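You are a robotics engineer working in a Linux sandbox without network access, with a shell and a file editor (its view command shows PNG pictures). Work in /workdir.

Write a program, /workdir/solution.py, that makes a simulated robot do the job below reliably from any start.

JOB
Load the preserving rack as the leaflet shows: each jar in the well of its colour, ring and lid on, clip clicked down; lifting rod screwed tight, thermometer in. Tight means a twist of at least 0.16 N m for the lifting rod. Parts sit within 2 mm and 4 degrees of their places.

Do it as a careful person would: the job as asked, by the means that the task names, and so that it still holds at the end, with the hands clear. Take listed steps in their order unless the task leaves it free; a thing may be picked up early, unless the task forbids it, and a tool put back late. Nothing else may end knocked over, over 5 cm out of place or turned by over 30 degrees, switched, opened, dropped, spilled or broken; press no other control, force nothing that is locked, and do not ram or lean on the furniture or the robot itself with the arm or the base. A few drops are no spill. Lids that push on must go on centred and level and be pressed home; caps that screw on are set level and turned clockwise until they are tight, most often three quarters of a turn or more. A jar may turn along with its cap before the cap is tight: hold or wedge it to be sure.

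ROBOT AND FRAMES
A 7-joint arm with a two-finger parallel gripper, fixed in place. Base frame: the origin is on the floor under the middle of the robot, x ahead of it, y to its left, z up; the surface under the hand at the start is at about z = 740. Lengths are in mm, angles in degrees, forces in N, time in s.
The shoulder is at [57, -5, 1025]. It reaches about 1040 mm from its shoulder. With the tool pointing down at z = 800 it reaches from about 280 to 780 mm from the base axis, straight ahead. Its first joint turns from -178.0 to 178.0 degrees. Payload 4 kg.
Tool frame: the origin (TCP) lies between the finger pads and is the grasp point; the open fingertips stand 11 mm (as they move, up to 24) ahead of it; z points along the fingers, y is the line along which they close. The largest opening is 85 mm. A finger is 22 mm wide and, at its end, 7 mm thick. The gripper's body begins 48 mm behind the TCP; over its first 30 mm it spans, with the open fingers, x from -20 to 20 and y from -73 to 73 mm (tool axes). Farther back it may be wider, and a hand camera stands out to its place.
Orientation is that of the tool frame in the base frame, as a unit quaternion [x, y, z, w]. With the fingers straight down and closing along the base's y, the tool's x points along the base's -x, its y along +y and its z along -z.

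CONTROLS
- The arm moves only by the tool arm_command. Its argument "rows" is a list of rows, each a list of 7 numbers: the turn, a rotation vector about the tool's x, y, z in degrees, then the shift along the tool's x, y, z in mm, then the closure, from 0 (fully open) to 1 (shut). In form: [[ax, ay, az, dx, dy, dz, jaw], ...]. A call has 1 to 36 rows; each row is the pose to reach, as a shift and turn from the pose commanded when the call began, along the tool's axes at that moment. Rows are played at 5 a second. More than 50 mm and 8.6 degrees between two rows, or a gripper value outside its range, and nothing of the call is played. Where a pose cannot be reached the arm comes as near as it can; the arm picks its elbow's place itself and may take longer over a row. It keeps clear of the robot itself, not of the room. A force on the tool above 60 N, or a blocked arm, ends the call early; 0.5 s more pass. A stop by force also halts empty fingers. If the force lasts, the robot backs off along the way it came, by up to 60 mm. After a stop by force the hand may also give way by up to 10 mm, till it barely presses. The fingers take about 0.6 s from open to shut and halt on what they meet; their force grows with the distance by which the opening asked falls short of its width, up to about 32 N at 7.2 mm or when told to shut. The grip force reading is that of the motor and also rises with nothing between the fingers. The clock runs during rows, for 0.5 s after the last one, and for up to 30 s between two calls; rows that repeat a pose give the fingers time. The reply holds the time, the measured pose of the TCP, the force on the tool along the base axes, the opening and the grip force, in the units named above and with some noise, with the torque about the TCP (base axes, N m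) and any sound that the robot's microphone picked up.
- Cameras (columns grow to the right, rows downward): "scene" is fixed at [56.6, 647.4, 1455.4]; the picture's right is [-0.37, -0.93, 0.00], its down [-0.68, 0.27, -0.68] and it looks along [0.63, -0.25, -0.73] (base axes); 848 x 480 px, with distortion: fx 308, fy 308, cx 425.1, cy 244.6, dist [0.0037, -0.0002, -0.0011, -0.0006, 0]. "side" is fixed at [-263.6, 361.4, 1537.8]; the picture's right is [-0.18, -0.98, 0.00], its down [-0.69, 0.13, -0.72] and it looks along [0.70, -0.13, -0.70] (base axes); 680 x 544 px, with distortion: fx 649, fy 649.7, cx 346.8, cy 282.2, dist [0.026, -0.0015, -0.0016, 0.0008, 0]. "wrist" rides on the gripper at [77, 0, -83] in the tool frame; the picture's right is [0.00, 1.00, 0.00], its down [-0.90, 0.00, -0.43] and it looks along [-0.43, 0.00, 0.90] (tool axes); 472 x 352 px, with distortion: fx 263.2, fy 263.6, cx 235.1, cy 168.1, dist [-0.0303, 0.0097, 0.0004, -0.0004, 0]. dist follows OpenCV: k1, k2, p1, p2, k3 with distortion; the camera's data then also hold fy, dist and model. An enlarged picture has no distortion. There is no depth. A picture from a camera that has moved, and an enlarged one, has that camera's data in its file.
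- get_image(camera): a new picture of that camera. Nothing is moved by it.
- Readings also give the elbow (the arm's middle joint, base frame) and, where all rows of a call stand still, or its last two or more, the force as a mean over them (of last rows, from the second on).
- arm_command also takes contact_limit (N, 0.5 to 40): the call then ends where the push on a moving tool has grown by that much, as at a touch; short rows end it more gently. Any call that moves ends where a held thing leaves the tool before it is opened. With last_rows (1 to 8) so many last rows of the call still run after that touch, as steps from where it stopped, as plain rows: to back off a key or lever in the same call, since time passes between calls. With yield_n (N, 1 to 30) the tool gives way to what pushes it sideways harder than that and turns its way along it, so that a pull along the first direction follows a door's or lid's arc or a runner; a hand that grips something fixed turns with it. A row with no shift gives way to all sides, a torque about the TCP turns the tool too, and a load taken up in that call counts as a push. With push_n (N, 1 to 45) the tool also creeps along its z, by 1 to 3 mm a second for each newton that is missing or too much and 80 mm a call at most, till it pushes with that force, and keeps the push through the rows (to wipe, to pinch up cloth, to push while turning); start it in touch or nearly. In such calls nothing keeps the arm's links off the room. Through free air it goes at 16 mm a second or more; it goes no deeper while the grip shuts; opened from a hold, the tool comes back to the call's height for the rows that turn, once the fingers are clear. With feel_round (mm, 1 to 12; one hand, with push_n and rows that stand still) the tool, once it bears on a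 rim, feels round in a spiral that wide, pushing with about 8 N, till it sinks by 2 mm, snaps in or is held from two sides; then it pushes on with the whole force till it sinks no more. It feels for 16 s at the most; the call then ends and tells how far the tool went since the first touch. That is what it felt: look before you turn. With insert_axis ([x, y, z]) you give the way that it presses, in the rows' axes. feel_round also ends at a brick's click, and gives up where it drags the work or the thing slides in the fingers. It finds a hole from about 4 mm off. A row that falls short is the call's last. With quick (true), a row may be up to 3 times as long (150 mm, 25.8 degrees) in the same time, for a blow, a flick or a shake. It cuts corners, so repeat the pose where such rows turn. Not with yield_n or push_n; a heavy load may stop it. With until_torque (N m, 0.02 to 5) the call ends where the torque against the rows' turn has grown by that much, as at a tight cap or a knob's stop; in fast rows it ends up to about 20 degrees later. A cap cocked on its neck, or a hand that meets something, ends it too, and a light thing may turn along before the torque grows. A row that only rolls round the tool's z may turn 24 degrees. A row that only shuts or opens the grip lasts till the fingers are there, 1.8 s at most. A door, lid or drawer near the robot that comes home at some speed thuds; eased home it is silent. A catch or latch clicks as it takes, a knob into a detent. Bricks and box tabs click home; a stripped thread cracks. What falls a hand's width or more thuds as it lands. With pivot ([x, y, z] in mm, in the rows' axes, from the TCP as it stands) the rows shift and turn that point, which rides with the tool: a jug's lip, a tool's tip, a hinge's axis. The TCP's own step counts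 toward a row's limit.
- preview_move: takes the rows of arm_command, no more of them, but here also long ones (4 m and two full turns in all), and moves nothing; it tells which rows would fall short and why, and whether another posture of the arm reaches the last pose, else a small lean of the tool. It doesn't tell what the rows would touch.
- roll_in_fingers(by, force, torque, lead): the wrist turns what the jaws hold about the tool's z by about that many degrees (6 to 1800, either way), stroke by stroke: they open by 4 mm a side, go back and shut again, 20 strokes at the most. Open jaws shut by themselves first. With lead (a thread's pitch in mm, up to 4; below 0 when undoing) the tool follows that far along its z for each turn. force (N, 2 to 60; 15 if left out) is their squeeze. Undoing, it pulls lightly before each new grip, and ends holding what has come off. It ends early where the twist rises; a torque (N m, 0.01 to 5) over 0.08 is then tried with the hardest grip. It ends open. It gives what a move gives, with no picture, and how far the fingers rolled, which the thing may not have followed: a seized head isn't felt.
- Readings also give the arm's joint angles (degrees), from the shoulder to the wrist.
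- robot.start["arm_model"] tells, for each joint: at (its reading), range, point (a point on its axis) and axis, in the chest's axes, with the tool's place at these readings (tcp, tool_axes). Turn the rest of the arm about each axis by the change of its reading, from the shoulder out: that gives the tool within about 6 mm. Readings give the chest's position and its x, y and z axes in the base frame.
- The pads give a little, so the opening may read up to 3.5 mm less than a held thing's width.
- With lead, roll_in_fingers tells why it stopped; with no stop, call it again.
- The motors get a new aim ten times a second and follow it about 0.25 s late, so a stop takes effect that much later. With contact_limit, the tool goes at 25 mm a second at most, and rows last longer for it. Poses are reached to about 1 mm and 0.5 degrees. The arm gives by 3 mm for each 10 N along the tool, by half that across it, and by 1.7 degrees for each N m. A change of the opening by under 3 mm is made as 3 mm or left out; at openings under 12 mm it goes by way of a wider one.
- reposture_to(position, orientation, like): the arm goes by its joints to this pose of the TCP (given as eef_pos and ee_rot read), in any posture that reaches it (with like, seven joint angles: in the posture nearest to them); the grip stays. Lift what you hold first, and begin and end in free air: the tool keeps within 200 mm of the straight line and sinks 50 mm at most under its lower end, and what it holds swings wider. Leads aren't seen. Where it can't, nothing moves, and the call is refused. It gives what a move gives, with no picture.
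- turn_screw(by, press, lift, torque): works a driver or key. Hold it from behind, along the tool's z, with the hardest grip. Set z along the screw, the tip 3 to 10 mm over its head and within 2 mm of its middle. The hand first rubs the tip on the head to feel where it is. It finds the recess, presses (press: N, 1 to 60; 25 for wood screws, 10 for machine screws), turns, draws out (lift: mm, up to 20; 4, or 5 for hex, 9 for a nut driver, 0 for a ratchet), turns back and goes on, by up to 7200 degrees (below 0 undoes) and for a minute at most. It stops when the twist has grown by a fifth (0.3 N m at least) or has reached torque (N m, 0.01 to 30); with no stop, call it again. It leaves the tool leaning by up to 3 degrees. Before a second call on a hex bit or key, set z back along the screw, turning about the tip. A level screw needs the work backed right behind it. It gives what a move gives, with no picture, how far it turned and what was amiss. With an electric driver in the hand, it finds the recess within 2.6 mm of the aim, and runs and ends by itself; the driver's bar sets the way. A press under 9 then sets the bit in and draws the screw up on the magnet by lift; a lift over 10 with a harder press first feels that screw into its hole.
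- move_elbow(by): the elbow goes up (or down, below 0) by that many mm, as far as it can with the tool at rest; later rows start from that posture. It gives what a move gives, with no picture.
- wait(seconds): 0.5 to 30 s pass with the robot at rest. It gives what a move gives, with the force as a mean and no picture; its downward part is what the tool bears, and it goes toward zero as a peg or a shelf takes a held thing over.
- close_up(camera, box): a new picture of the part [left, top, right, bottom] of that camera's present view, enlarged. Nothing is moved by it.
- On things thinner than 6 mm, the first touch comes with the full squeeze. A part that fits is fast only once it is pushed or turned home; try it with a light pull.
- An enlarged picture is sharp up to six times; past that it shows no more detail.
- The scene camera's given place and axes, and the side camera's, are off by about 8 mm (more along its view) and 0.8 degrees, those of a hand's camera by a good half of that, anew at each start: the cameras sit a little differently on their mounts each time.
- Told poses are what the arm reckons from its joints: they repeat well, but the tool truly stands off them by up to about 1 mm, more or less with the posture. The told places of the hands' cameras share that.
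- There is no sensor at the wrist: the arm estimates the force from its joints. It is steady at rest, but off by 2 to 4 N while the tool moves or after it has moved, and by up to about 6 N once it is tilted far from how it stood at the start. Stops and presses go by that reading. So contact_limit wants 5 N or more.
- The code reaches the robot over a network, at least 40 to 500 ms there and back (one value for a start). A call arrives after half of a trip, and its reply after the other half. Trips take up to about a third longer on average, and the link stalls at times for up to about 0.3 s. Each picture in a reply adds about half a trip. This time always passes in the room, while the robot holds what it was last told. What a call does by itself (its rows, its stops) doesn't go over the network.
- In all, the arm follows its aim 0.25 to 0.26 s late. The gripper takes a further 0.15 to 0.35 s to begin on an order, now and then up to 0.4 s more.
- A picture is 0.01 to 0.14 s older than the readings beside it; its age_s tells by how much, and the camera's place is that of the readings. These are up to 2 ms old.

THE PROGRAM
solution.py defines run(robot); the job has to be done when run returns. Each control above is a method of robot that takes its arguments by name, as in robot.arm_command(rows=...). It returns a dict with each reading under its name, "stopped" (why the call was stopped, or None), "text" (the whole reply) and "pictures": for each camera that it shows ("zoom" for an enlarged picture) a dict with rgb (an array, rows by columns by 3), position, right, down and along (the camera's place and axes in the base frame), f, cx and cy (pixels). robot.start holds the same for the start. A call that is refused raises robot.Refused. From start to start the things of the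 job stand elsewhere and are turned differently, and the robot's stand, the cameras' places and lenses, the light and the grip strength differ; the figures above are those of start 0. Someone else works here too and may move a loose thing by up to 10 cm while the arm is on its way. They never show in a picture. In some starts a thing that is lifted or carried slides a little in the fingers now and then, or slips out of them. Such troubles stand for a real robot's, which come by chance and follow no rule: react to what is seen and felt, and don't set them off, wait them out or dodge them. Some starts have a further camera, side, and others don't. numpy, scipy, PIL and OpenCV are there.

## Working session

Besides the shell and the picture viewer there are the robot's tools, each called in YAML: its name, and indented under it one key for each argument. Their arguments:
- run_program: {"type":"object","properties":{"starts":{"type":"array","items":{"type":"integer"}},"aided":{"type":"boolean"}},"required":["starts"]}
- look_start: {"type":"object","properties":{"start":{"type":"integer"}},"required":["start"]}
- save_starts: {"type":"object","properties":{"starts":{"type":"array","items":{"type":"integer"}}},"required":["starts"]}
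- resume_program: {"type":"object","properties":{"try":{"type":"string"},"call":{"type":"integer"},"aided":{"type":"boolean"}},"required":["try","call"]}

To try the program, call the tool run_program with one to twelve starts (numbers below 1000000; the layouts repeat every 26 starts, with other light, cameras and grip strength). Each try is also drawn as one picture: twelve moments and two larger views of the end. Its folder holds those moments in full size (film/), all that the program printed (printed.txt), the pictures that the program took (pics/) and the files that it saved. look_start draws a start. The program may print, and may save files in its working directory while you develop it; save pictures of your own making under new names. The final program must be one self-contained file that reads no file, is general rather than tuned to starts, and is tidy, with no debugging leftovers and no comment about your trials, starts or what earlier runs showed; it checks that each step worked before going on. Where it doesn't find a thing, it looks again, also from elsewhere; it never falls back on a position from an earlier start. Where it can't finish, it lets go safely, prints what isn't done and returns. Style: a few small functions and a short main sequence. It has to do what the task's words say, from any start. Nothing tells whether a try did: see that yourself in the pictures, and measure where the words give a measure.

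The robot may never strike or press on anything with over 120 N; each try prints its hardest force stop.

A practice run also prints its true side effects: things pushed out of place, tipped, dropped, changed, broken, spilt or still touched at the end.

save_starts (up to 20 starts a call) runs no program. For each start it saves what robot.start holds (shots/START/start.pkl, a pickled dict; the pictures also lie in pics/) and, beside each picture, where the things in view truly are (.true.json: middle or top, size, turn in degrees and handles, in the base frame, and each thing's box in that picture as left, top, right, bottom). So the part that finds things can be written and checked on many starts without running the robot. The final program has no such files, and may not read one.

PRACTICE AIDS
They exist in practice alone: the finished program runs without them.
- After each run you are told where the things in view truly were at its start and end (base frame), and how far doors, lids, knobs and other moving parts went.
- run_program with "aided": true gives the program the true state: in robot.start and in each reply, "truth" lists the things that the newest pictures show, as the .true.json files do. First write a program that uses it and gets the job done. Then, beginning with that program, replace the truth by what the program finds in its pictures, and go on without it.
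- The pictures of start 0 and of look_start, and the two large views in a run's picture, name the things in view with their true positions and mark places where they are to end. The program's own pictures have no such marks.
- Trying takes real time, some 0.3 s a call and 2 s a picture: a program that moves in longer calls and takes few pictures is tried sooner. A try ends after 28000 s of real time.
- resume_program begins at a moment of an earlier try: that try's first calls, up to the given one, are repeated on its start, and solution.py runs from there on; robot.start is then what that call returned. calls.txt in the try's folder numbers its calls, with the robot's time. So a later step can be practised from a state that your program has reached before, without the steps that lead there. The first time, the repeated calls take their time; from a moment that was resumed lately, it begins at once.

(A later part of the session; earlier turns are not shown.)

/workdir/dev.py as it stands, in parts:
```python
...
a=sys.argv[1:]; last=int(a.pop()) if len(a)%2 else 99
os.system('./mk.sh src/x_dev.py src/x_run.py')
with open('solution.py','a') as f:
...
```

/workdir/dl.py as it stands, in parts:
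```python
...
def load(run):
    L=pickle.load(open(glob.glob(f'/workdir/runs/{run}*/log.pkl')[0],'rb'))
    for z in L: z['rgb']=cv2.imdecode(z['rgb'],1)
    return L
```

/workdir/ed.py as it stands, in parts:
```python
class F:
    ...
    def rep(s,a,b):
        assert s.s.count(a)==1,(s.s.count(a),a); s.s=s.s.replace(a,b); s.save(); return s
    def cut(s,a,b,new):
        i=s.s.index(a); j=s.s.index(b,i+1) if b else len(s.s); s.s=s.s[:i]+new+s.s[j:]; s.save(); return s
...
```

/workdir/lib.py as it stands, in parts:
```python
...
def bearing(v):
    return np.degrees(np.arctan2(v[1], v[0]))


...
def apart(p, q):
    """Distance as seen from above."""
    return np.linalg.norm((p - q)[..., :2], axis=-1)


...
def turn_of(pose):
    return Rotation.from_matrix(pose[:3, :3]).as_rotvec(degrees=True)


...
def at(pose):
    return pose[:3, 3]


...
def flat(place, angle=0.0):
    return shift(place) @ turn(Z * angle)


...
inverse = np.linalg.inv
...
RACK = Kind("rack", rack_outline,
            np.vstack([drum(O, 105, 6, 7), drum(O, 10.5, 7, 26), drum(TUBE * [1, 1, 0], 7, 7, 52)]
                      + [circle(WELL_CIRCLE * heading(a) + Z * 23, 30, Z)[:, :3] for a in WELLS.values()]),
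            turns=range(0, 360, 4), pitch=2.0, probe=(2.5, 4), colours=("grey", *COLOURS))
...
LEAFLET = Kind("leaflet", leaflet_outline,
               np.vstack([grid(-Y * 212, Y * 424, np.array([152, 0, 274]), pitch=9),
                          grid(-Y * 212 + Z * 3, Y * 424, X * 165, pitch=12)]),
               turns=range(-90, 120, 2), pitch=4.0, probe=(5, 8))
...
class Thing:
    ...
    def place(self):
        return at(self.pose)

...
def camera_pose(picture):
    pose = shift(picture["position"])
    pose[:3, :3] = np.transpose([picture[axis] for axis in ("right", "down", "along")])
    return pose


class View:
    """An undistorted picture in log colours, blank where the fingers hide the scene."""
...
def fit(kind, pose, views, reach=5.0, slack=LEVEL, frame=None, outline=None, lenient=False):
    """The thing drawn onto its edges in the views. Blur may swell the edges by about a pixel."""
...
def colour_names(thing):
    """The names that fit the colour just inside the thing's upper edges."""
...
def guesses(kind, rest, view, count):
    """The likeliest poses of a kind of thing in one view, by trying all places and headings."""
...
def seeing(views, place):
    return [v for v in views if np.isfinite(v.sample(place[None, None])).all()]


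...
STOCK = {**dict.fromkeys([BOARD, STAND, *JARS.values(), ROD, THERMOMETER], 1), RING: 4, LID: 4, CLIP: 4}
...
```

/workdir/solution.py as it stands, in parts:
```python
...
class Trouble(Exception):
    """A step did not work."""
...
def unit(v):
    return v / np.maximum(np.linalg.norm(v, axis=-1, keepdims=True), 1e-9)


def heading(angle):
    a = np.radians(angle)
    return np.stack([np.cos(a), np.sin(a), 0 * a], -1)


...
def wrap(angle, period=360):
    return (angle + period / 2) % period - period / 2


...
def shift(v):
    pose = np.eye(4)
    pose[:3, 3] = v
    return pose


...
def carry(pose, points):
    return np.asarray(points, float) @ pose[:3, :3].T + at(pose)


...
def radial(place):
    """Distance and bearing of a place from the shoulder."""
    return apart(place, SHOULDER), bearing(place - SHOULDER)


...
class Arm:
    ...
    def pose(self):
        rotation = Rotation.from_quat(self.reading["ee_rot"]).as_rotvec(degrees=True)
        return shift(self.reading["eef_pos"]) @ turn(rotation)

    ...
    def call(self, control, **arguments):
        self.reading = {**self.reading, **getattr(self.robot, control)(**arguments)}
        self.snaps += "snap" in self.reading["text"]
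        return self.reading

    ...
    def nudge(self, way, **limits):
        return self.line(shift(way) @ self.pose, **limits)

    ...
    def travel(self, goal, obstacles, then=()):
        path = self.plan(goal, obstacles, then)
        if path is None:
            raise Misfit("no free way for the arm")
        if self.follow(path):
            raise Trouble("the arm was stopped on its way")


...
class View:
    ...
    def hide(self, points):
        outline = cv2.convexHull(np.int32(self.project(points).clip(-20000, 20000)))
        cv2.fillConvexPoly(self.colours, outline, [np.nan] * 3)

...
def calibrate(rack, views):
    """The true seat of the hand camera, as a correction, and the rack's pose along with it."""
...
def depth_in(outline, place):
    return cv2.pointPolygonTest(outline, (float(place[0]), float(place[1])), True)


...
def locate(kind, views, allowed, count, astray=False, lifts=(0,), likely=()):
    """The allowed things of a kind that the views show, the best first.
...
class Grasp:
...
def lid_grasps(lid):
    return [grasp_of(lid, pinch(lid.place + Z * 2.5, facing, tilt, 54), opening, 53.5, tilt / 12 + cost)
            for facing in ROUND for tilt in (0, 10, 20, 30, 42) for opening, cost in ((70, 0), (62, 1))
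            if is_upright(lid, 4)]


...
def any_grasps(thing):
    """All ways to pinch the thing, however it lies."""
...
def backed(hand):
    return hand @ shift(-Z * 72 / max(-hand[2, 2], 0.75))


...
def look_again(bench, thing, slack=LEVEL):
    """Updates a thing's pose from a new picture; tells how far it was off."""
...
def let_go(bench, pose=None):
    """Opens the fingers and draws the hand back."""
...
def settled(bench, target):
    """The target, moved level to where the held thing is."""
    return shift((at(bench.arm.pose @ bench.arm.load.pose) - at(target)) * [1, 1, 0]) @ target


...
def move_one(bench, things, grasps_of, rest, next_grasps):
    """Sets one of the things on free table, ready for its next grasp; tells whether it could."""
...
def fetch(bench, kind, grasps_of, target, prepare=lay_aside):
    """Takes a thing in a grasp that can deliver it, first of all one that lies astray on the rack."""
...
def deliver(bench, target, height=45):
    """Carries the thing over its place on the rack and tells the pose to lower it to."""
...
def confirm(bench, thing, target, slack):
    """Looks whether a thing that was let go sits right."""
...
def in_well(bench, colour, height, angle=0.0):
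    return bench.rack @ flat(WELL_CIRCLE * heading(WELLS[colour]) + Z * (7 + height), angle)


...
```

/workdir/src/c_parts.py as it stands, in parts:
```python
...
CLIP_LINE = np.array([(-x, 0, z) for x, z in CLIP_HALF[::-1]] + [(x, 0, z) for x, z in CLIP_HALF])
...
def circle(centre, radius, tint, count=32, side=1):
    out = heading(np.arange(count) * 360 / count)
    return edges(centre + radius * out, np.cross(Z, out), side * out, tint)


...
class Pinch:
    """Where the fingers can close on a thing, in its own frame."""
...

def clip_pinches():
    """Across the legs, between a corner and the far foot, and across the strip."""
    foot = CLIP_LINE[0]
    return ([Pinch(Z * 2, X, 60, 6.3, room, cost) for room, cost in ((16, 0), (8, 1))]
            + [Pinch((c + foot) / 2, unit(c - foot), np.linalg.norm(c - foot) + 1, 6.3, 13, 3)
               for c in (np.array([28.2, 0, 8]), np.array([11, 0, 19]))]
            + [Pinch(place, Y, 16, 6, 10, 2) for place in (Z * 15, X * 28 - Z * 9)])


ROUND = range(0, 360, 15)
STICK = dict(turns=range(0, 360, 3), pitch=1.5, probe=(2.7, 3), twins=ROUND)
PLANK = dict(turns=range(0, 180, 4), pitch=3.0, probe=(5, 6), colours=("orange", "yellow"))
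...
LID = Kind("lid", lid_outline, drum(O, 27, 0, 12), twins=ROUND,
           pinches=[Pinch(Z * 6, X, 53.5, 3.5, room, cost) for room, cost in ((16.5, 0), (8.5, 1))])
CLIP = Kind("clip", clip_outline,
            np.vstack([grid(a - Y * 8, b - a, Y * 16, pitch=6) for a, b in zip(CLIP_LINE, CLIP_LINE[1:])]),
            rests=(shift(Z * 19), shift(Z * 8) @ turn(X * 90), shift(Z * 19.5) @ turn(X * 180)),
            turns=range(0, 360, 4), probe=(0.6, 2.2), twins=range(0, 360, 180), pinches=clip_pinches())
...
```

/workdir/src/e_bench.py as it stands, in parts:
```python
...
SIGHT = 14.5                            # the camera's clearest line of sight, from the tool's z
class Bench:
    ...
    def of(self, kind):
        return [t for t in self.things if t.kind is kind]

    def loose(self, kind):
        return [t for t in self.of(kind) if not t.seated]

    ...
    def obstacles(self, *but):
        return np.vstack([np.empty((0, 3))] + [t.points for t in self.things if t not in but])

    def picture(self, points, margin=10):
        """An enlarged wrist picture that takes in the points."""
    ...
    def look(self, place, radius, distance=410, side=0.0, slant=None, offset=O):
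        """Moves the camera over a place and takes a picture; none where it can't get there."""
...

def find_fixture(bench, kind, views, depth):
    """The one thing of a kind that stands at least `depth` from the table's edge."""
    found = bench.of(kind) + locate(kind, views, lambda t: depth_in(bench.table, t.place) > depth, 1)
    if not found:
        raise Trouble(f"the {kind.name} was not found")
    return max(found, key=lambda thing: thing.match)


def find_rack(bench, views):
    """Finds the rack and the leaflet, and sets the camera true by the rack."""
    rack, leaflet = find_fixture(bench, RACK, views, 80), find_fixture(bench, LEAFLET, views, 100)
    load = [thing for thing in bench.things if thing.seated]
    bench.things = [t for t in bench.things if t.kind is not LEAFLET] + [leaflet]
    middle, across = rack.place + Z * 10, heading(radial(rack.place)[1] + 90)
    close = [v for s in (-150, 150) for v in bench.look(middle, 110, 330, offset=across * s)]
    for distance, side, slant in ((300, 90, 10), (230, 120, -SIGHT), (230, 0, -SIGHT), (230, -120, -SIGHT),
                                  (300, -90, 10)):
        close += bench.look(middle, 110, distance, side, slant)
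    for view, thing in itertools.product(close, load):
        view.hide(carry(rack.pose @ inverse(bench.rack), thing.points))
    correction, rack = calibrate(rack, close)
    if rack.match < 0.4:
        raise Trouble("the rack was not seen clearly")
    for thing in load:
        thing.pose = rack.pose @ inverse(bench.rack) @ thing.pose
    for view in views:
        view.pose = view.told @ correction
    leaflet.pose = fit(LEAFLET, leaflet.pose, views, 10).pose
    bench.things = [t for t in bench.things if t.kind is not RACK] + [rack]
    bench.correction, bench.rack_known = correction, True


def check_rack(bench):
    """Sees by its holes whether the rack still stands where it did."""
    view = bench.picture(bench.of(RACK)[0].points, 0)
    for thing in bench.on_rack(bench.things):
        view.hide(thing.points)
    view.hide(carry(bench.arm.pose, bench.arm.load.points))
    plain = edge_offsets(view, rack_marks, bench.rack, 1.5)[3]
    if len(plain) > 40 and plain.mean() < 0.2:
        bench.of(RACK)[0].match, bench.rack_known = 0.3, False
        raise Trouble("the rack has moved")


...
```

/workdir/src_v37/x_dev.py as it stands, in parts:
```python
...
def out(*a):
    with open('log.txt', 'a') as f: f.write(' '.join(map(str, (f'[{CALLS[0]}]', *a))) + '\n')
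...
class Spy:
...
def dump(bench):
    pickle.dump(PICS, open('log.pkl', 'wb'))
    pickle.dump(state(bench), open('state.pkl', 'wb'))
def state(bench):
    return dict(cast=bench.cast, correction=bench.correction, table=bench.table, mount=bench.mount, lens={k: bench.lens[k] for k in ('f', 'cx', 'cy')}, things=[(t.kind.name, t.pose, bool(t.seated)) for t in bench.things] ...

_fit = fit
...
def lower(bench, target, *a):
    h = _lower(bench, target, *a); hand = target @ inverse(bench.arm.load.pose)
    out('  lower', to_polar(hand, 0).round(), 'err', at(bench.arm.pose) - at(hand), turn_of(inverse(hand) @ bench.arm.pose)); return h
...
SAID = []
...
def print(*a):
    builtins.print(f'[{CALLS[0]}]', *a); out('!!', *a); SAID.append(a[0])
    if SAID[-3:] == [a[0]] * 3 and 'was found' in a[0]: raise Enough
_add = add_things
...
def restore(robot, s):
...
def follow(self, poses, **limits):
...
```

View /workdir/tmp/m.png

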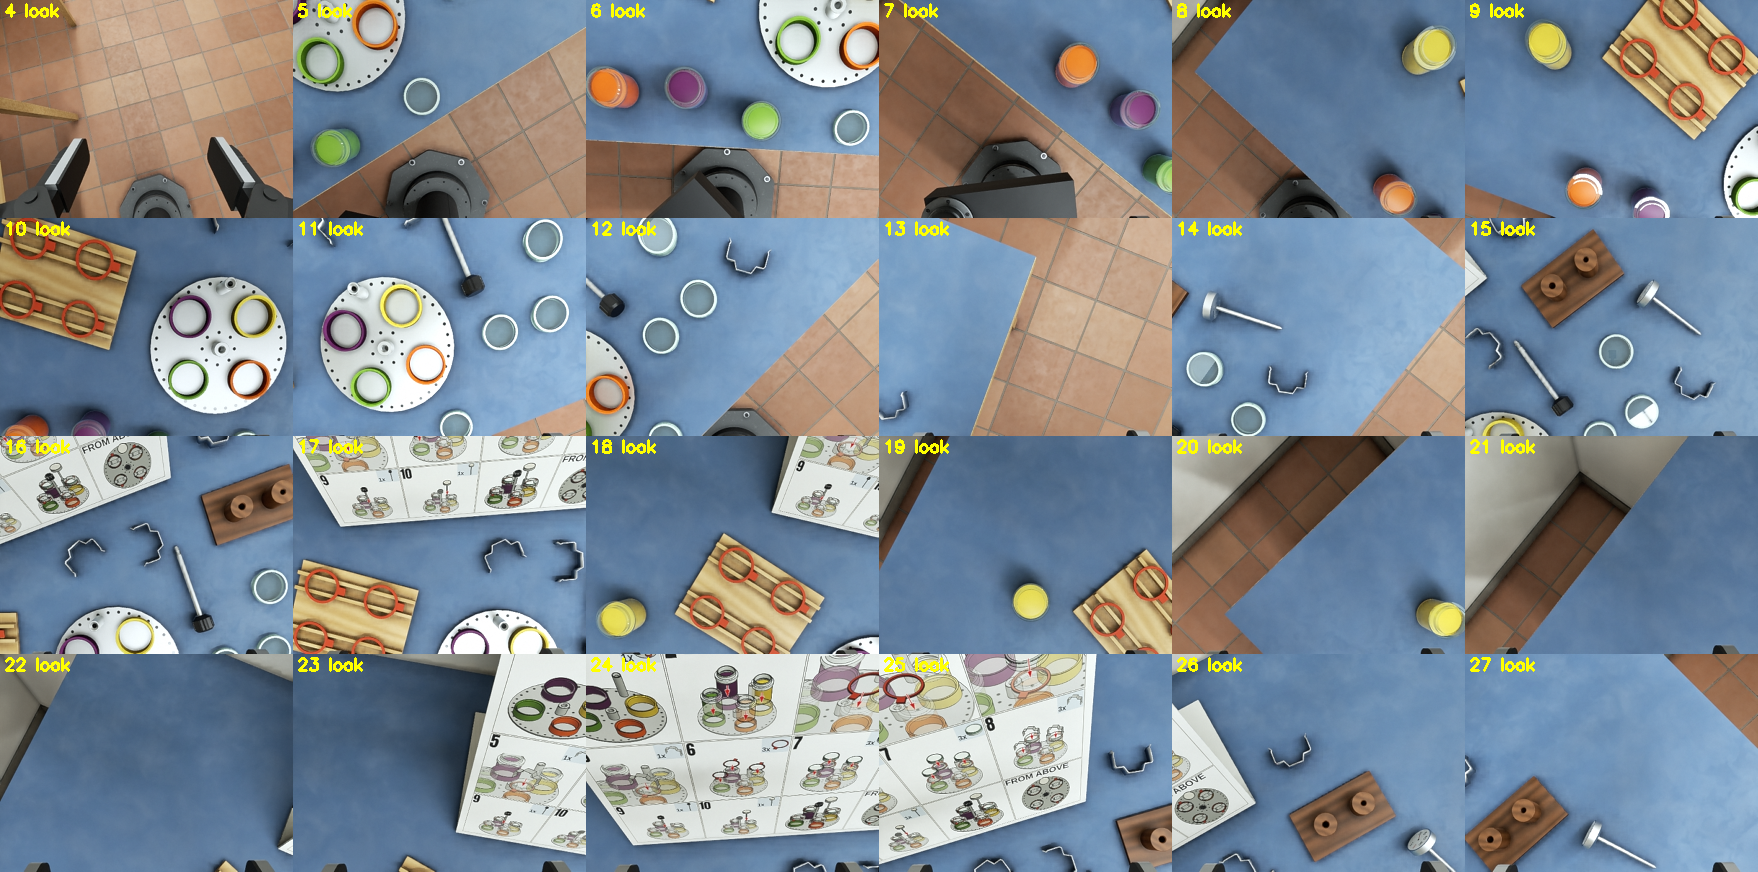

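```bash
cd /workdir; cat > t29.py <<'E'
import sys,time; from vz import *; from dl import *; import lib
r,a,b=sys.argv[1:4]; L=load(r); S=pickle.load(open(glob.glob(f'runs/{r}*')[0]+'/states.pkl','rb'))[0]
K={k.name:k for k in (*STOCK,RACK,LEAFLET)}
V=[View(z,z['tool'],z['width'],S['correction']) for z in L[int(a):int(b)]]
for i,v in enumerate(V): v.colours-=S['cast']; v.i=i+int(a)
for n,p,_ in S['things']:
    if n in sys.argv[4:]:
        k=K[n]; vs=seeing(V,at(p)); p=flat([*p[:2,3],p[2,3]],bearing(p[:3,0])) if n=='ring board' else p
        t=fit(k,p,vs,2*k.pitch+3)
        print(n,t.place.round(1),round(t.match,2),colour_names(t),[(v.i,round(fit(k,p,[v],5).match,2),(fit(k,p,[v],5).place-t.place).round(1)[:2].tolist()) for v in vs])
        print('   guesses',[(v.i,[(s,round(apart(at(g),at(p)))) for rest in k.rests for s,g in guesses(k,rest,v,3)]) for v in vs])
E
python t29.py 038_start54 5 28 "ring board" ring "purple jar" | sed 's/np.float64//g'; python t29.py 038_start59 5 32 "lifting rod" "purple jar"| sed 's/np.float64//g'
```

```text
ring board [386.1 503.8 741.1] 0.71 {'orange'} [(9, (0.91), [0.6, -0.3]), (10, (1.0), [0.9, -0.8]), (17, (0.83), [-0.8, -0.1]), (18, (0.97), [-2.7, 1.2]), (19, (0.75), [-0.6, 0.4])]
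   guesses [(9, [(80.0, 6), (50.0, 39), (49.0, 22)]), (10, [(71.0, 6), (52.0, 31), (50.0, 234)]), (17, [(53.0, 4), (46.0, 32)]), (18, [(83.0, 5), (51.0, 24), (49.0, 30)]), (19, [])]
ring [367.6 446.2 752.2] 0.65 {'orange'} [(9, (0.96), [0.7, -0.4]), (10, (0.8), [-0.1, 0.1]), (17, (0.0), [-2.1, 0.1]), (18, (0.65), [-2.9, 0.8])]
   guesses [(9, [(94.0, 96), (90.0, 5), (86.0, 93), (100.0, 1), (100.0, 86), (100.0, 95)]), (10, [(92.0, 3), (92.0, 135), (90.0, 89), (100.0, 85), (98.0, 1), (96.0, 127)]), (17, [(91.0, 83), (91.0, 131), (77.0, 102), (95.0, 85), (95.0, 127), (81.0, 95)]), (18, [(91.0, 84), (89.0, 129), (87.0, 98), (98.0, 84), (98.0, 129), (94.0, 97)])]
ring [443.8 484.6 756.9] 0.63 {'orange'} [(9, (0.95), [-0.2, 0.1]), (10, (1.0), [0.8, -0.9]), (17, (0.81), [0.0, 0.1]), (18, (1.0), [-2.7, 2.2])]
   guesses [(9, [(94.0, 125), (90.0, 81), (86.0, 9), (100.0, 86), (100.0, 2), (100.0, 127)]), (10, [(92.0, 85), (92.0, 101), (90.0, 4), (100.0, 3), (98.0, 86), (96.0, 92)]), (17, [(91.0, 4), (91.0, 101), (77.0, 136), (95.0, 1), (95.0, 94), (81.0, 127)]), (18, [(91.0, 2), (89.0, 96), (87.0, 132), (98.0, 2), (98.0, 97), (94.0, 130)])]
ring [324.2 531.  755. ] 0.68 {'orange'} [(9, (1.0), [0.6, -0.1]), (10, (0.87), [1.1, -0.7]), (17, (0.95), [-0.6, -0.3]), (18, (0.87), [-2.5, 1.1]), (19, (1.0), [-0.3, 0.3])]
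   guesses [(9, [(94.0, 4), (90.0, 99), (86.0, 136), (100.0, 96), (100.0, 129), (100.0, 1)]), (10, [(92.0, 93), (92.0, 89), (90.0, 129), (100.0, 130), (98.0, 96), (96.0, 86)]), (17, [(91.0, 124), (91.0, 84), (77.0, 9), (95.0, 128), (95.0, 84), (81.0, 1)]), (18, [(91.0, 129), (89.0, 85), (87.0, 4), (98.0, 126), (98.0, 84), (94.0, 3)]), (19, [(92.0, 6), (88.0, 92), (100.0, 1), (99.0, 86)])]
purple jar [253.2 317.2 740. ] 0.49 {'purple'} [(6, (0.6), [0.2, 0.1]), (7, (0.63), [-1.6, -0.3]), (9, (0.29), [0.4, 1.4]), (10, (0.62), [1.0, 0.1])]
   guesses [(6, [(100.0, 7), (100.0, 11), (78.0, 92), (93.0, 25), (92.0, 27), (91.0, 26)]), (7, [(100.0, 9), (100.0, 106), (89.0, 11), (93.0, 88), (92.0, 75), (91.0, 124)]), (9, [(96.0, 105), (78.0, 144), (66.0, 226), (84.0, 103), (80.0, 120), (79.0, 132)]), (10, [(86.0, 153), (82.0, 250), (71.0, 232), (71.0, 277), (69.0, 155), (69.0, 134)])]
ring [401.  569.7 755. ] 0.65 {'orange'} [(9, (0.96), [0.7, -0.2]), (10, (1.0), [1.2, -0.8]), (17, (0.81), [-0.3, -0.2]), (18, (0.87), [-2.5, 1.6]), (19, (1.0), [-0.2, 0.5])]
   guesses [(9, [(94.0, 82), (90.0, 128), (86.0, 99), (100.0, 129), (100.0, 96), (100.0, 86)]), (10, [(92.0, 127), (92.0, 7), (90.0, 93), (100.0, 97), (98.0, 129), (96.0, 2)]), (17, [(91.0, 92), (91.0, 6), (77.0, 92), (95.0, 96), (95.0, 2), (81.0, 86)]), (18, [(91.0, 96), (89.0, 2), (87.0, 90), (98.0, 93), (98.0, 3), (94.0, 88)]), (19, [(92.0, 84), (88.0, 8), (100.0, 87), (99.0, 0)])]
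purple jar [358.4 180.5 740. ] 0.56 {'purple'} [(7, (0.66), [0.2, -0.4]), (8, (0.49), [-0.7, 1.1]), (10, (0.35), [-0.0, -0.3]), (11, (0.42), [-0.1, 0.2])]
   guesses [(7, [(100.0, 131), (100.0, 4), (78.0, 15), (93.0, 24), (92.0, 116), (92.0, 24)]), (8, [(100.0, 10), (99.0, 9), (77.0, 125), (92.0, 26), (92.0, 22), (91.0, 30)]), (10, [(72.0, 235), (65.0, 203), (60.0, 176), (66.0, 214), (64.0, 243), (64.0, 256)]), (11, [(90.0, 290), (82.0, 187), (71.0, 272), (73.0, 316), (68.0, 166), (66.0, 282)])]
lifting rod [ 611.4 -311.9  764.2] 0.72 {'grey'} [(13, (0.84), [0.2, -0.2]), (14, (0.59), [-0.4, -0.1]), (18, (0.61), [-0.3, 0.1]), (19, (0.8), [0.1, 0.1])]
   guesses [(13, [(85.0, 9), (80.0, 11), (63.0, 128)]), (14, [(86.0, 11), (74.0, 21), (64.0, 106)]), (18, [(72.0, 20), (64.0, 2), (63.0, 32)]), (19, [(86.0, 4), (67.0, 100), (65.0, 34)])]
```

```bash
cd /workdir; cat > t30.py <<'E'
import sys,os; from vz import *; from dl import *; import lib
for d in sorted(glob.glob('runs/038_*')):
    r=os.path.basename(d); L=load(r); S=pickle.load(open(d+'/state.pkl','rb'))
    e=[inverse(z['tool']@S['mount'])@camera_pose(z) for z in L]
    sh=np.array([np.linalg.norm(at(x)) for x in e]); tu=np.array([np.linalg.norm(turn_of(x)) for x in e])
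    print(r,np.percentile(sh,[50,90,100]).round(2).tolist(),np.percentile(tu,[50,90,100]).round(2).tolist(),[round(float(z.get('age_s',-1)),2) for z in L[15:20]])
    if r.endswith('54'): print([(i,round(float(sh[i]),2),round(float(tu[i]),2)) for i in range(5,28)])
print(L[0].keys())
E
python t30.py; sed -n 48,66p runs/038_start54/calls.txt
```

```text
038_start49 [0.89, 1.34, 2.15] [0.14, 0.22, 0.4] [0.04, 0.02, 0.03, 0.03, 0.03]
038_start50 [0.98, 1.64, 2.48] [0.22, 0.32, 0.5] [0.1, 0.12, 0.11, 0.1, 0.1]
038_start51 [1.07, 1.79, 2.77] [0.23, 0.34, 0.56] [0.03, 0.05, 0.04, 0.03, 0.03]
038_start52 [0.69, 1.16, 3.11] [0.16, 0.27, 0.5] [0.05, 0.02, 0.03, 0.02, 0.03]
038_start53 [1.04, 1.4, 2.19] [0.11, 0.18, 0.35] [0.04, 0.04, 0.05, 0.03, 0.03]
038_start54 [0.59, 0.95, 1.47] [0.2, 0.26, 0.38] [0.13, 0.13, 0.11, 0.13, 0.14]
[(5, 0.84, 0.17), (6, 0.89, 0.18), (7, 0.64, 0.16), (8, 0.43, 0.21), (9, 0.6, 0.26), (10, 0.41, 0.3), (11, 0.34, 0.26), (12, 0.88, 0.16), (13, 0.33, 0.21), (14, 0.74, 0.17), (15, 0.77, 0.19), (16, 0.95, 0.22), (17, 0.8, 0.15), (18, 0.34, 0.3), (19, 0.75, 0.17), (20, 0.4, 0.16), (21, 1.1, 0.22), (22, 0.57, 0.19), (23, 0.33, 0.21), (24, 0.27, 0.24), (25, 0.3, 0.18), (26, 0.17, 0.19), (27, 0.22, 0.26)]
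038_start55 [0.83, 1.16, 1.52] [0.1, 0.17, 0.27] [0.02, 0.02, 0.04, 0.02, 0.02]
038_start56 [1.19, 1.62, 2.64] [0.13, 0.22, 0.47] [0.03, 0.03, 0.02, 0.04, 0.03]
038_start57 [0.69, 1.36, 2.04] [0.27, 0.38, 0.56] [0.03, 0.04, 0.02, 0.04, 0.04]
038_start58 [0.83, 1.29, 1.78] [0.21, 0.31, 0.43] [0.04, 0.02, 0.03, 0.01, 0.03]
038_start59 [0.6, 1.01, 1.7] [0.11, 0.2, 0.29] [0.04, 0.02, 0.02, 0.03, 0.03]
038_start60 [0.6, 1.04, 2.28] [0.11, 0.19, 0.51] [0.02, 0.02, 0.02, 0.03, 0.04]
dict_keys(['position', 'right', 'down', 'along', 'f', 'cx', 'cy', 'age_s', 'rgb', 'tool', 'width', 'correction', 'call', 'name', 'fits', 'truth'])
48 45.4 s preview_move
49 46.7 s arm_command
50 46.8 s close_up
51 46.9 s preview_move
52 48.4 s arm_command
53 48.5 s close_up
54 48.6 s preview_move
55 50.7 s arm_command
56 50.8 s close_up
57 50.9 s preview_move
58 52.3 s arm_command
59 52.3 s close_up
60 52.4 s preview_move
61 54.0 s arm_command
62 54.0 s close_up
63 54.1 s preview_move
64 55.6 s arm_command
65 55.7 s close_up
66 55.8 s preview_move
```

```bash
cd /workdir; python - <<'E'
from ed import F
f=F('c_parts.py')
f.cut('def clip_pinches','ROUND = range','''def clip_pinches():
    """Across the legs, between a corner and the far foot, across the strip, and through a shoulder."""
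    foot = CLIP_LINE[0]
    return ([Pinch(Z * 2, X, 60, 6.3, room, cost) for room, cost in ((16, 0), (8, 1))]
            + [Pinch((c + foot) / 2, unit(c - foot), np.linalg.norm(c - foot) + 1, 6.3, 13, 3)
               for c in (np.array([28.2, 0, 8]), np.array([11, 0, 19]))]
            + [Pinch(place, Y, 16, 6, 10, 2) for place in (Z * 15, X * 28 - Z * 9)]
            + [Pinch(np.array([17.5, 0, 11.5]), unit(X * 10 + Z * 16), 7, 6.3, 10, 3)])


''')
f=F('e_bench.py')
f.cut('def find_fixture','def check_rack','''def find_fixture(bench, kind, views, depth, askance=180):
    """The one thing of a kind that stands `depth` from the table's edge and faces the robot well enough."""
    def is_possible(thing):
        turned = wrap(bearing(thing.pose[:3, 0]) - radial(thing.place)[1])
        return depth_in(bench.table, thing.place) > depth and abs(turned) <= askance

    found = bench.of(kind) + locate(kind, views, is_possible, 1)
    if not found:
        raise Trouble(f"the {kind.name} was not found")
    return max(found, key=lambda thing: thing.match)


def find_leaflet(bench, views):
    leaflet = find_fixture(bench, LEAFLET, views, 100, 60)
    bench.things = [t for t in bench.things if t.kind is not LEAFLET] + [leaflet]


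def find_rack(bench, views):
    """Finds the rack, and sets the camera true by it."""
    rack, load = find_fixture(bench, RACK, views, 80), [thing for thing in bench.things if thing.seated]
    middle, across = rack.place + Z * 10, heading(radial(rack.place)[1] + 90)
    close = [v for s in (-150, 150) for v in bench.look(middle, 110, 330, offset=across * s)]
    for distance, side, slant in ((300, 90, 10), (230, 120, -SIGHT), (230, 0, -SIGHT), (230, -120, -SIGHT),
                                  (300, -90, 10)):
        close += bench.look(middle, 110, distance, side, slant)
    for view, thing in itertools.product(close, load):
        view.hide(carry(rack.pose @ inverse(bench.rack), thing.points))
    correction, rack = calibrate(rack, close)
    if rack.match < 0.4:
        raise Trouble("the rack was not seen clearly")
    for thing in load:
        thing.pose = rack.pose @ inverse(bench.rack) @ thing.pose
    for view in views:
        view.pose = view.told @ correction
    bench.things = [t for t in bench.things if t.kind is not RACK] + [rack]
    bench.correction, bench.rack_known = correction, True


''')
f.rep('''        find_rack(bench, views)
    check_load''','''        find_leaflet(bench, views)
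        find_rack(bench, views)
    find_leaflet(bench, views)
    check_load''')
F('x_dev.py').rep("SAID.append(a[0])\n    if SAID[-3:] == [a[0]] * 3 and 'was found' in a[0]","SAID.append(str(a[0]))\n    if SAID[-3:] == [SAID[-1]] * 3 and 'was found' in SAID[-1]")
E
cat > src/x_t.py <<'E'
def run(robot):
    global VERBOSE
    bench = restore(Spy(robot), RESUME); arm = bench.arm
    try:
        lid = bench.loose(LID)[0]
        for k in range(6):
            off = heading(radial(lid.place)[1] + 90 + 60 * (k // 2)) * 100 * (-1) ** k
            vs = bench.look(lid.place, 175, offset=off)
            for w in (0.5, 1.5):
                arm.call('wait', seconds=w); vs.append(bench.picture(circle(lid.place + Z * 0, 175, Z)[:, :3], 0))
            out('settle', [(_fit(LID, lid.pose, [v], 6).place - lid.place)[:2].round(1).tolist() for v in vs])
        VERBOSE = True
        for colour, case in (('green', 'B'), ('purple', 'A'), ('yellow', 'C')):
            target = in_well(bench, colour, 58)
            gs = lid_grasps if case != 'A' else lambda l: [Grasp(shift(Z * 4.2) @ g.pose, g.opening, g.width, g.cost) for g in lid_grasps(l)]
            lid = fetch(bench, LID, gs, target)
            if case == 'A': arm.load.pose = arm.load.pose @ shift(Z * 4.2)
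            target = deliver(bench, target)
            high = lower(bench, shift({'A': O, 'B': X * 3.5, 'C': Y * 2.6}[case]) @ target, 6)
            arm.follow([arm.pose] * 3, push_n=10, feel_round=5); out(case, high, arm.reading['text'][-600:])
            arm.nudge(Z * 2)
            let_go(bench, settled(bench, target))
            try: confirm(bench, lid, target, (3, 3, 0, 0, 0, 0)); lid.seated = (seat_lid, colour)
            except Trouble as e: out(e)
        for clip in bench.loose(CLIP):
            out(move_one(bench, [clip], lambda t: [g for g in any_grasps(t) if g.width == 7], CLIP.rests[1], turning_clip_grasps))
            arm.travel(backed(arm.pose), bench.obstacles()); look_again(bench, clip)
    except Exception: out(traceback.format_exc())
    dump(bench)
E
python dev.py 038_start54 10; ./smoke.sh; cat src/x_t.py >> solution.py
```

```text
resume 038_start54 call 594
[3] CRASH KeyError('smoke ok')
```

resume_program:
  try: "038_start54"
  call: 594
  aided: true

```text
start 54: the program ran to its end; ended at 847 s after 107 calls; force stops 0; side effects: none; picture: runs/039_start54/film.png
truly, at the start (base frame, mm): preserving rack middle [481.0, 263.0, 766.0], turned -46.0 degrees; green baby food jar middle [301.0, 217.0, 772.0], turned 169.0 degrees; rubber sealing ring middle [327.0, 526.0, 756.0], turned 27.0 degrees; glass jar lid middle [710.0, 104.0, 746.0], turned -72.0 degrees; orange baby food jar middle [176.0, 388.0, 772.0], turned -86.0 degrees; rubber sealing ring middle [369.0, 441.0, 756.0], turned 27.0 degrees; glass jar lid middle [621.0, 48.0, 746.0], turned 45.0 degrees; yellow baby food jar middle [215.0, 592.0, 772.0], turned 10.0 degrees; rubber sealing ring middle [404.0, 565.0, 756.0], turned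 27.0 degrees; glass jar lid middle [568.0, 109.0, 746.0], turned -146.0 degrees; purple baby food jar middle [253.0, 318.0, 772.0], turned -134.0 degrees; rubber sealing ring middle [446.0, 480.0, 756.0], turned 27.0 degrees; glass jar lid middle [400.0, 113.0, 746.0], turned -110.0 degrees; preserving thermometer middle [781.0, 25.0, 752.0], turned 155.0 degrees; spring clip middle [880.0, 287.0, 748.0], turned -52.0 degrees; spring clip middle [676.0, -24.0, 748.0], turned -105.0 degrees
truly, at the end (base frame, mm): preserving rack middle [481.0, 263.0, 766.0], turned -46.0 degrees; green baby food jar middle [416.0, 265.0, 779.0], turned 169.0 degrees; rubber sealing ring middle [411.0, 261.0, 804.0], turned -46.0 degrees; glass jar lid middle [548.0, 264.0, 811.0], turned -59.0 degrees; orange baby food jar middle [480.0, 197.0, 779.0], turned -148.0 degrees; rubber sealing ring middle [487.0, 332.0, 804.0], turned 137.0 degrees; glass jar lid middle [483.0, 328.0, 811.0], turned 71.0 degrees; yellow baby food jar middle [548.0, 263.0, 779.0], turned 12.0 degrees; rubber sealing ring middle [551.0, 268.0, 804.0], turned 137.0 degrees; glass jar lid middle [416.0, 264.0, 811.0], turned -119.0 degrees; purple baby food jar middle [483.0, 329.0, 779.0], turned -143.0 degrees; rubber sealing ring middle [476.0, 194.0, 804.0], turned -46.0 degrees; glass jar lid middle [480.0, 198.0, 811.0], turned -97.0 degrees; preserving thermometer middle [781.0, 25.0, 752.0], turned 155.0 degrees; spring clip middle [480.0, 197.0, 810.0], turned -46.0 degrees; spring clip middle [676.0, -24.0, 748.0], turned -105.0 degrees
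```

```bash
cd /workdir; cut -c1-330 runs/039_start54/log.txt | grep -v "^\(time_s\|eef_pos\|ee_rot\|force\|moment\|width\|gripper\|joint\|elbow\|chest\|truth\|stops\|no fault\)" | grep -v "arm_ .* w [0-9.]* *$" | cut -c1-300
```

```text
[598]    wait [626.7, 181.5, 1046.9] F [0.0, 0.8, -1.7] w 18.4   [12.6, 27.5, -8.5, 73.4, 5.2, 61.6, -3.8]
[600]    wait [626.7, 181.5, 1046.9] F [0.0, 0.7, -1.7] w 18.4   [12.6, 27.4, -8.5, 73.4, 5.2, 61.6, -3.8]
[601] settle [[0.8, -0.5], [0.4, -0.4], [0.4, -0.2]]
[605]    wait [655.4, 5.4, 1047.0] F [0.1, 0.9, -3.6] w 18.4   [-1.7, 27.4, -3.2, 73.0, 1.5, 62.0, -0.6]
[607]    wait [655.4, 5.4, 1047.0] F [0.2, 0.9, -3.5] w 18.4   [-1.7, 27.4, -3.2, 73.0, 1.5, 62.0, -0.6]
[608] settle [[0.3, -1.7], [0.1, -0.1], [0.1, -0.1]]
[612]    wait [565.6, 127.3, 1050.6] F [-1.5, 0.9, -1.8] w 18.4   [8.3, 19.4, -8.2, 84.1, 3.6, 62.0, -2.7]
[614]    wait [565.6, 127.3, 1050.6] F [-1.3, 0.8, -1.8] w 18.4   [8.3, 19.4, -8.2, 84.1, 3.6, 62.0, -2.7]
[615] settle [[0.7, -0.5], [0.1, -0.4], [0.1, -0.4]]
[619]    wait [702.5, 60.7, 1038.9] F [-0.9, 0.6, -0.9] w 18.4   [2.8, 30.8, -4.3, 71.0, 2.9, 54.8, -2.1]
[621]    wait [702.5, 60.7, 1038.9] F [-0.9, 0.5, -0.9] w 18.4   [2.8, 30.8, -4.3, 71.0, 2.9, 54.8, -2.1]
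[622] settle [[0.2, -0.0], [0.0, -0.0], [0.1, -0.0]]
[626]    wait [579.5, 36.9, 1050.6] F [0.5, 0.4, -1.9] w 18.4   [0.6, 19.2, -4.6, 84.2, 1.7, 62.1, -1.0]
[628]    wait [579.5, 37.0, 1050.7] F [0.6, 0.5, -2.0] w 18.4   [0.6, 19.2, -4.6, 84.2, 1.7, 62.1, -1.0]
[629] settle [[0.4, -0.3], [0.3, -0.2], [0.3, -0.1]]
[633]    wait [689.3, 143.9, 1038.7] F [-0.1, 1.0, -2.4] w 18.4   [9.2, 31.0, -6.4, 70.8, 4.9, 55.0, -3.1]
[635]    wait [689.3, 144.0, 1038.8] F [-0.3, 1.1, -2.4] w 18.4   [9.2, 31.0, -6.4, 70.8, 4.9, 55.0, -3.1]
[636] settle [[0.9, -0.8], [-0.2, -0.3], [-0.2, -0.3]]
[636] approach lid polar [519.  12. 763.   0.   0. -12.] open 70 cost 0.0 t 180
[639]   look_again #18 lid m 0.92 d [ 0.5 -0.7  0. ] [0. 0. 0.] [568.3 108.8 740. ] yaw 0.0 tilt 0.0 TRUE [568.0, 109.0, 746.0] yaw -146.0 tilt 0 z [740.0, 752.0]
[644]   width 54.1
[647]   rackcheck #19 n 126 plain 0.99
[650]    arm_ [417.0, 264.8, 827.7] F [-0.7, 1.2, -2.4] w 54.1 stopped in row 1: TOUCH  
[650]   lower [445.  37. 827.   0.   0.  -8.] err [-0.4 -0.2  0.3] [ 0.3 -0.2 -0.3]
[651]    arm_ [416.7, 264.9, 827.6] F [-3.2, 0.5, 7.6] w 54.1  the tool went since the first touch: [-0.4, -0.1, 0.0] 
[651] B 0.3000000000000682 time_s: 752.0
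mean force: [-1.98, 2.03, 6.05]
the tool went since the first touch: [-0.4, -0.1, 0.0]
[655]   look_again #20 lid m 0.84 d [-1.  -0.3 -0. ] [ 0.  0. -0.] [416.5 264.6 805. ] yaw 28.9 tilt 0.0 TRUE [416.0, 264.0, 811.0] yaw -119.0 tilt 0 z [805.0, 817.0]
[655] approach lid polar [563.   5. 767.   0.   0.  -5.] open 70 cost 0.0 t 217
[658]   look_again #21 lid m 0.89 d [ 0.  -0.7  0. ] [ 0.  0. -0.] [621.3  48.7 740. ] yaw -0.0 tilt 0.0 TRUE [621.0, 48.0, 746.0] yaw 45.0 tilt 0 z [740.0, 752.0]
[663]   width 54.1
[666]   rackcheck #22 n 108 plain 0.98
[669]    arm_ [482.6, 331.1, 832.8] F [-0.9, 1.2, -1.1] w 54.1 stopped in row 1: TOUCH  
[669]   lower [536.  38. 828.  -0.   0.  -9.] err [0.2 0.5 4.6] [-0.2  0.1  0.1]
[670]    arm_ [483.9, 329.0, 832.7] F [-2.0, 1.7, 6.0] w 54.1  the tool went since the first touch: [1.0, -2.1, 0.0] 
[670] A 4.600421047030636 time_s: 792.2
mean force: [-1.24, 0.99, 5.76]
the tool went since the first touch: [1.0, -2.1, 0.0]
[674]   look_again #23 lid m 0.83 d [-0.9 -0.4 -0. ] [ 0.  0. -0.] [483.  328.1 805. ] yaw 28.9 tilt 0.0 TRUE [483.0, 328.0, 811.0] yaw 71.0 tilt 0 z [805.0, 817.0]
[674] approach lid polar [659.   9. 763.  -0.  -0.   6.] open 70 cost 0.0 t 251
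[677]   look_again #24 lid m 0.89 d [ 0.8 -1.   0. ] [ 0.  0. -0.] [711.5 104.  740. ] yaw -0.0 tilt 0.0 TRUE [710.0, 104.0, 746.0] yaw -72.0 tilt 0 z [740.0, 752.0]
[682]   width 53.6
[685]   rackcheck #25 n 106 plain 0.95
[688]    arm_ [548.1, 265.4, 828.2] F [-0.8, 0.4, -1.8] w 53.6 stopped in row 1: TOUCH  
[688]   lower [555.  29. 828.  -0.  -0.   1.] err [ 0.5 -0.   0.3] [ 0.1 -0.2  0. ]
[689]    arm_ [548.4, 266.1, 827.8] F [-1.5, 0.3, 5.2] w 54.1  the tool went since the first touch: [0.3, 0.8, -0.1] 
[689] C 0.2976153753015751 time_s: 831.0
mean force: [-0.77, -0.81, 6.36]
the tool went since the first touch: [0.3, 0.8, -0.1]
[693]   look_again #26 lid m 0.80 d [-1.2 -1.7 -0. ] [0. 0. 0.] [547.6 264.  805. ] yaw 13.9 tilt 0.0 TRUE [548.0, 264.0, 811.0] yaw -59.0 tilt 0 z [805.0, 817.0]
[693] approach clip polar [719.  26. 767.   8.  -6.  54.] open 17 cost 3.5 t 290
[696]   look_again #27 clip m 0.92 d [0.3 0.4 0. ] [ 0.   0.  -0.5] [688.1 307.5 748. ] yaw 46.6 tilt 90.0 
[701] Traceback (most recent call last):
  File "solution.py", line 1877, in run
    out(move_one(bench, [clip], lambda t: [g for g in any_grasps(t) if g.width == 7], CLIP.rests[1], turning_clip_grasps))
        ~~~~~~~~^^^^^^^^^^^^^^^^^^^^^^^^^^^^^^^^^^^^^^^^^^^^^^^^^^^^^^^^^^^^^^^^^^^^^^^^^^^^^^^^^^^^^^^^^^^^^^^^^^^^^^^^^
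  File "solution.py", line 1418, in move_one
    take(bench, *choice[:2])
    ~~~~^^^^^^^^^^^^^^^^^^^^
  File "solution.py", line 1781, in take
    _take(bench, thing, grasp); out('  width', bench.arm.width)
    ~~~~~^^^^^^^^^^^^^^^^^^^^^
  File "solution.py", line 1312, in take
    raise Trouble(f"the fingers missed the {thing.kind.name}")
<run_path>.Trouble: the fingers missed the clip
```

```bash
cd /workdir; tail -28 runs/039_start54/log.txt | head -9 | cut -c1-200; ls runs/039_start54/pics | tail -5
```

```text
chest position: [0.1, 0.0, 1024.7]
chest axes: [[1.0, 0.0, 0.0001], [0.0, 1.0, 0.0001], [-0.0001, -0.0001, 1.0]]
[690]    arm_ [548.5, 266.1, 827.8] F [-1.4, 0.8, 3.4] w 54.1   
[691]    arm_ [548.3, 265.9, 827.9] F [-0.4, 2.6, -1.5] w 70.4   
[692]    arm_ [547.2, 266.8, 897.2] F [-0.5, 1.9, -2.2] w 70.4   
[693]   look_again #26 lid m 0.80 d [-1.2 -1.7 -0. ] [0. 0. 0.] [547.6 264.  805. ] yaw 13.9 tilt 0.0 TRUE [548.0, 264.0, 811.0] yaw -59.0 tilt 0 z [805.0, 817.0]
[693] approach clip polar [719.  26. 767.   8.  -6.  54.] open 17 cost 3.5 t 290
[695]    arm_ [706.6, 297.8, 838.2] F [-1.0, -0.3, -0.7] w 17.2   
[696]   look_again #27 clip m 0.92 d [0.3 0.4 0. ] [ 0.   0.  -0.5] [688.1 307.5 748. ] yaw 46.6 tilt 90.0 
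734_zoom.png
743_zoom.json
743_zoom.png
746_zoom.json
746_zoom.png
```

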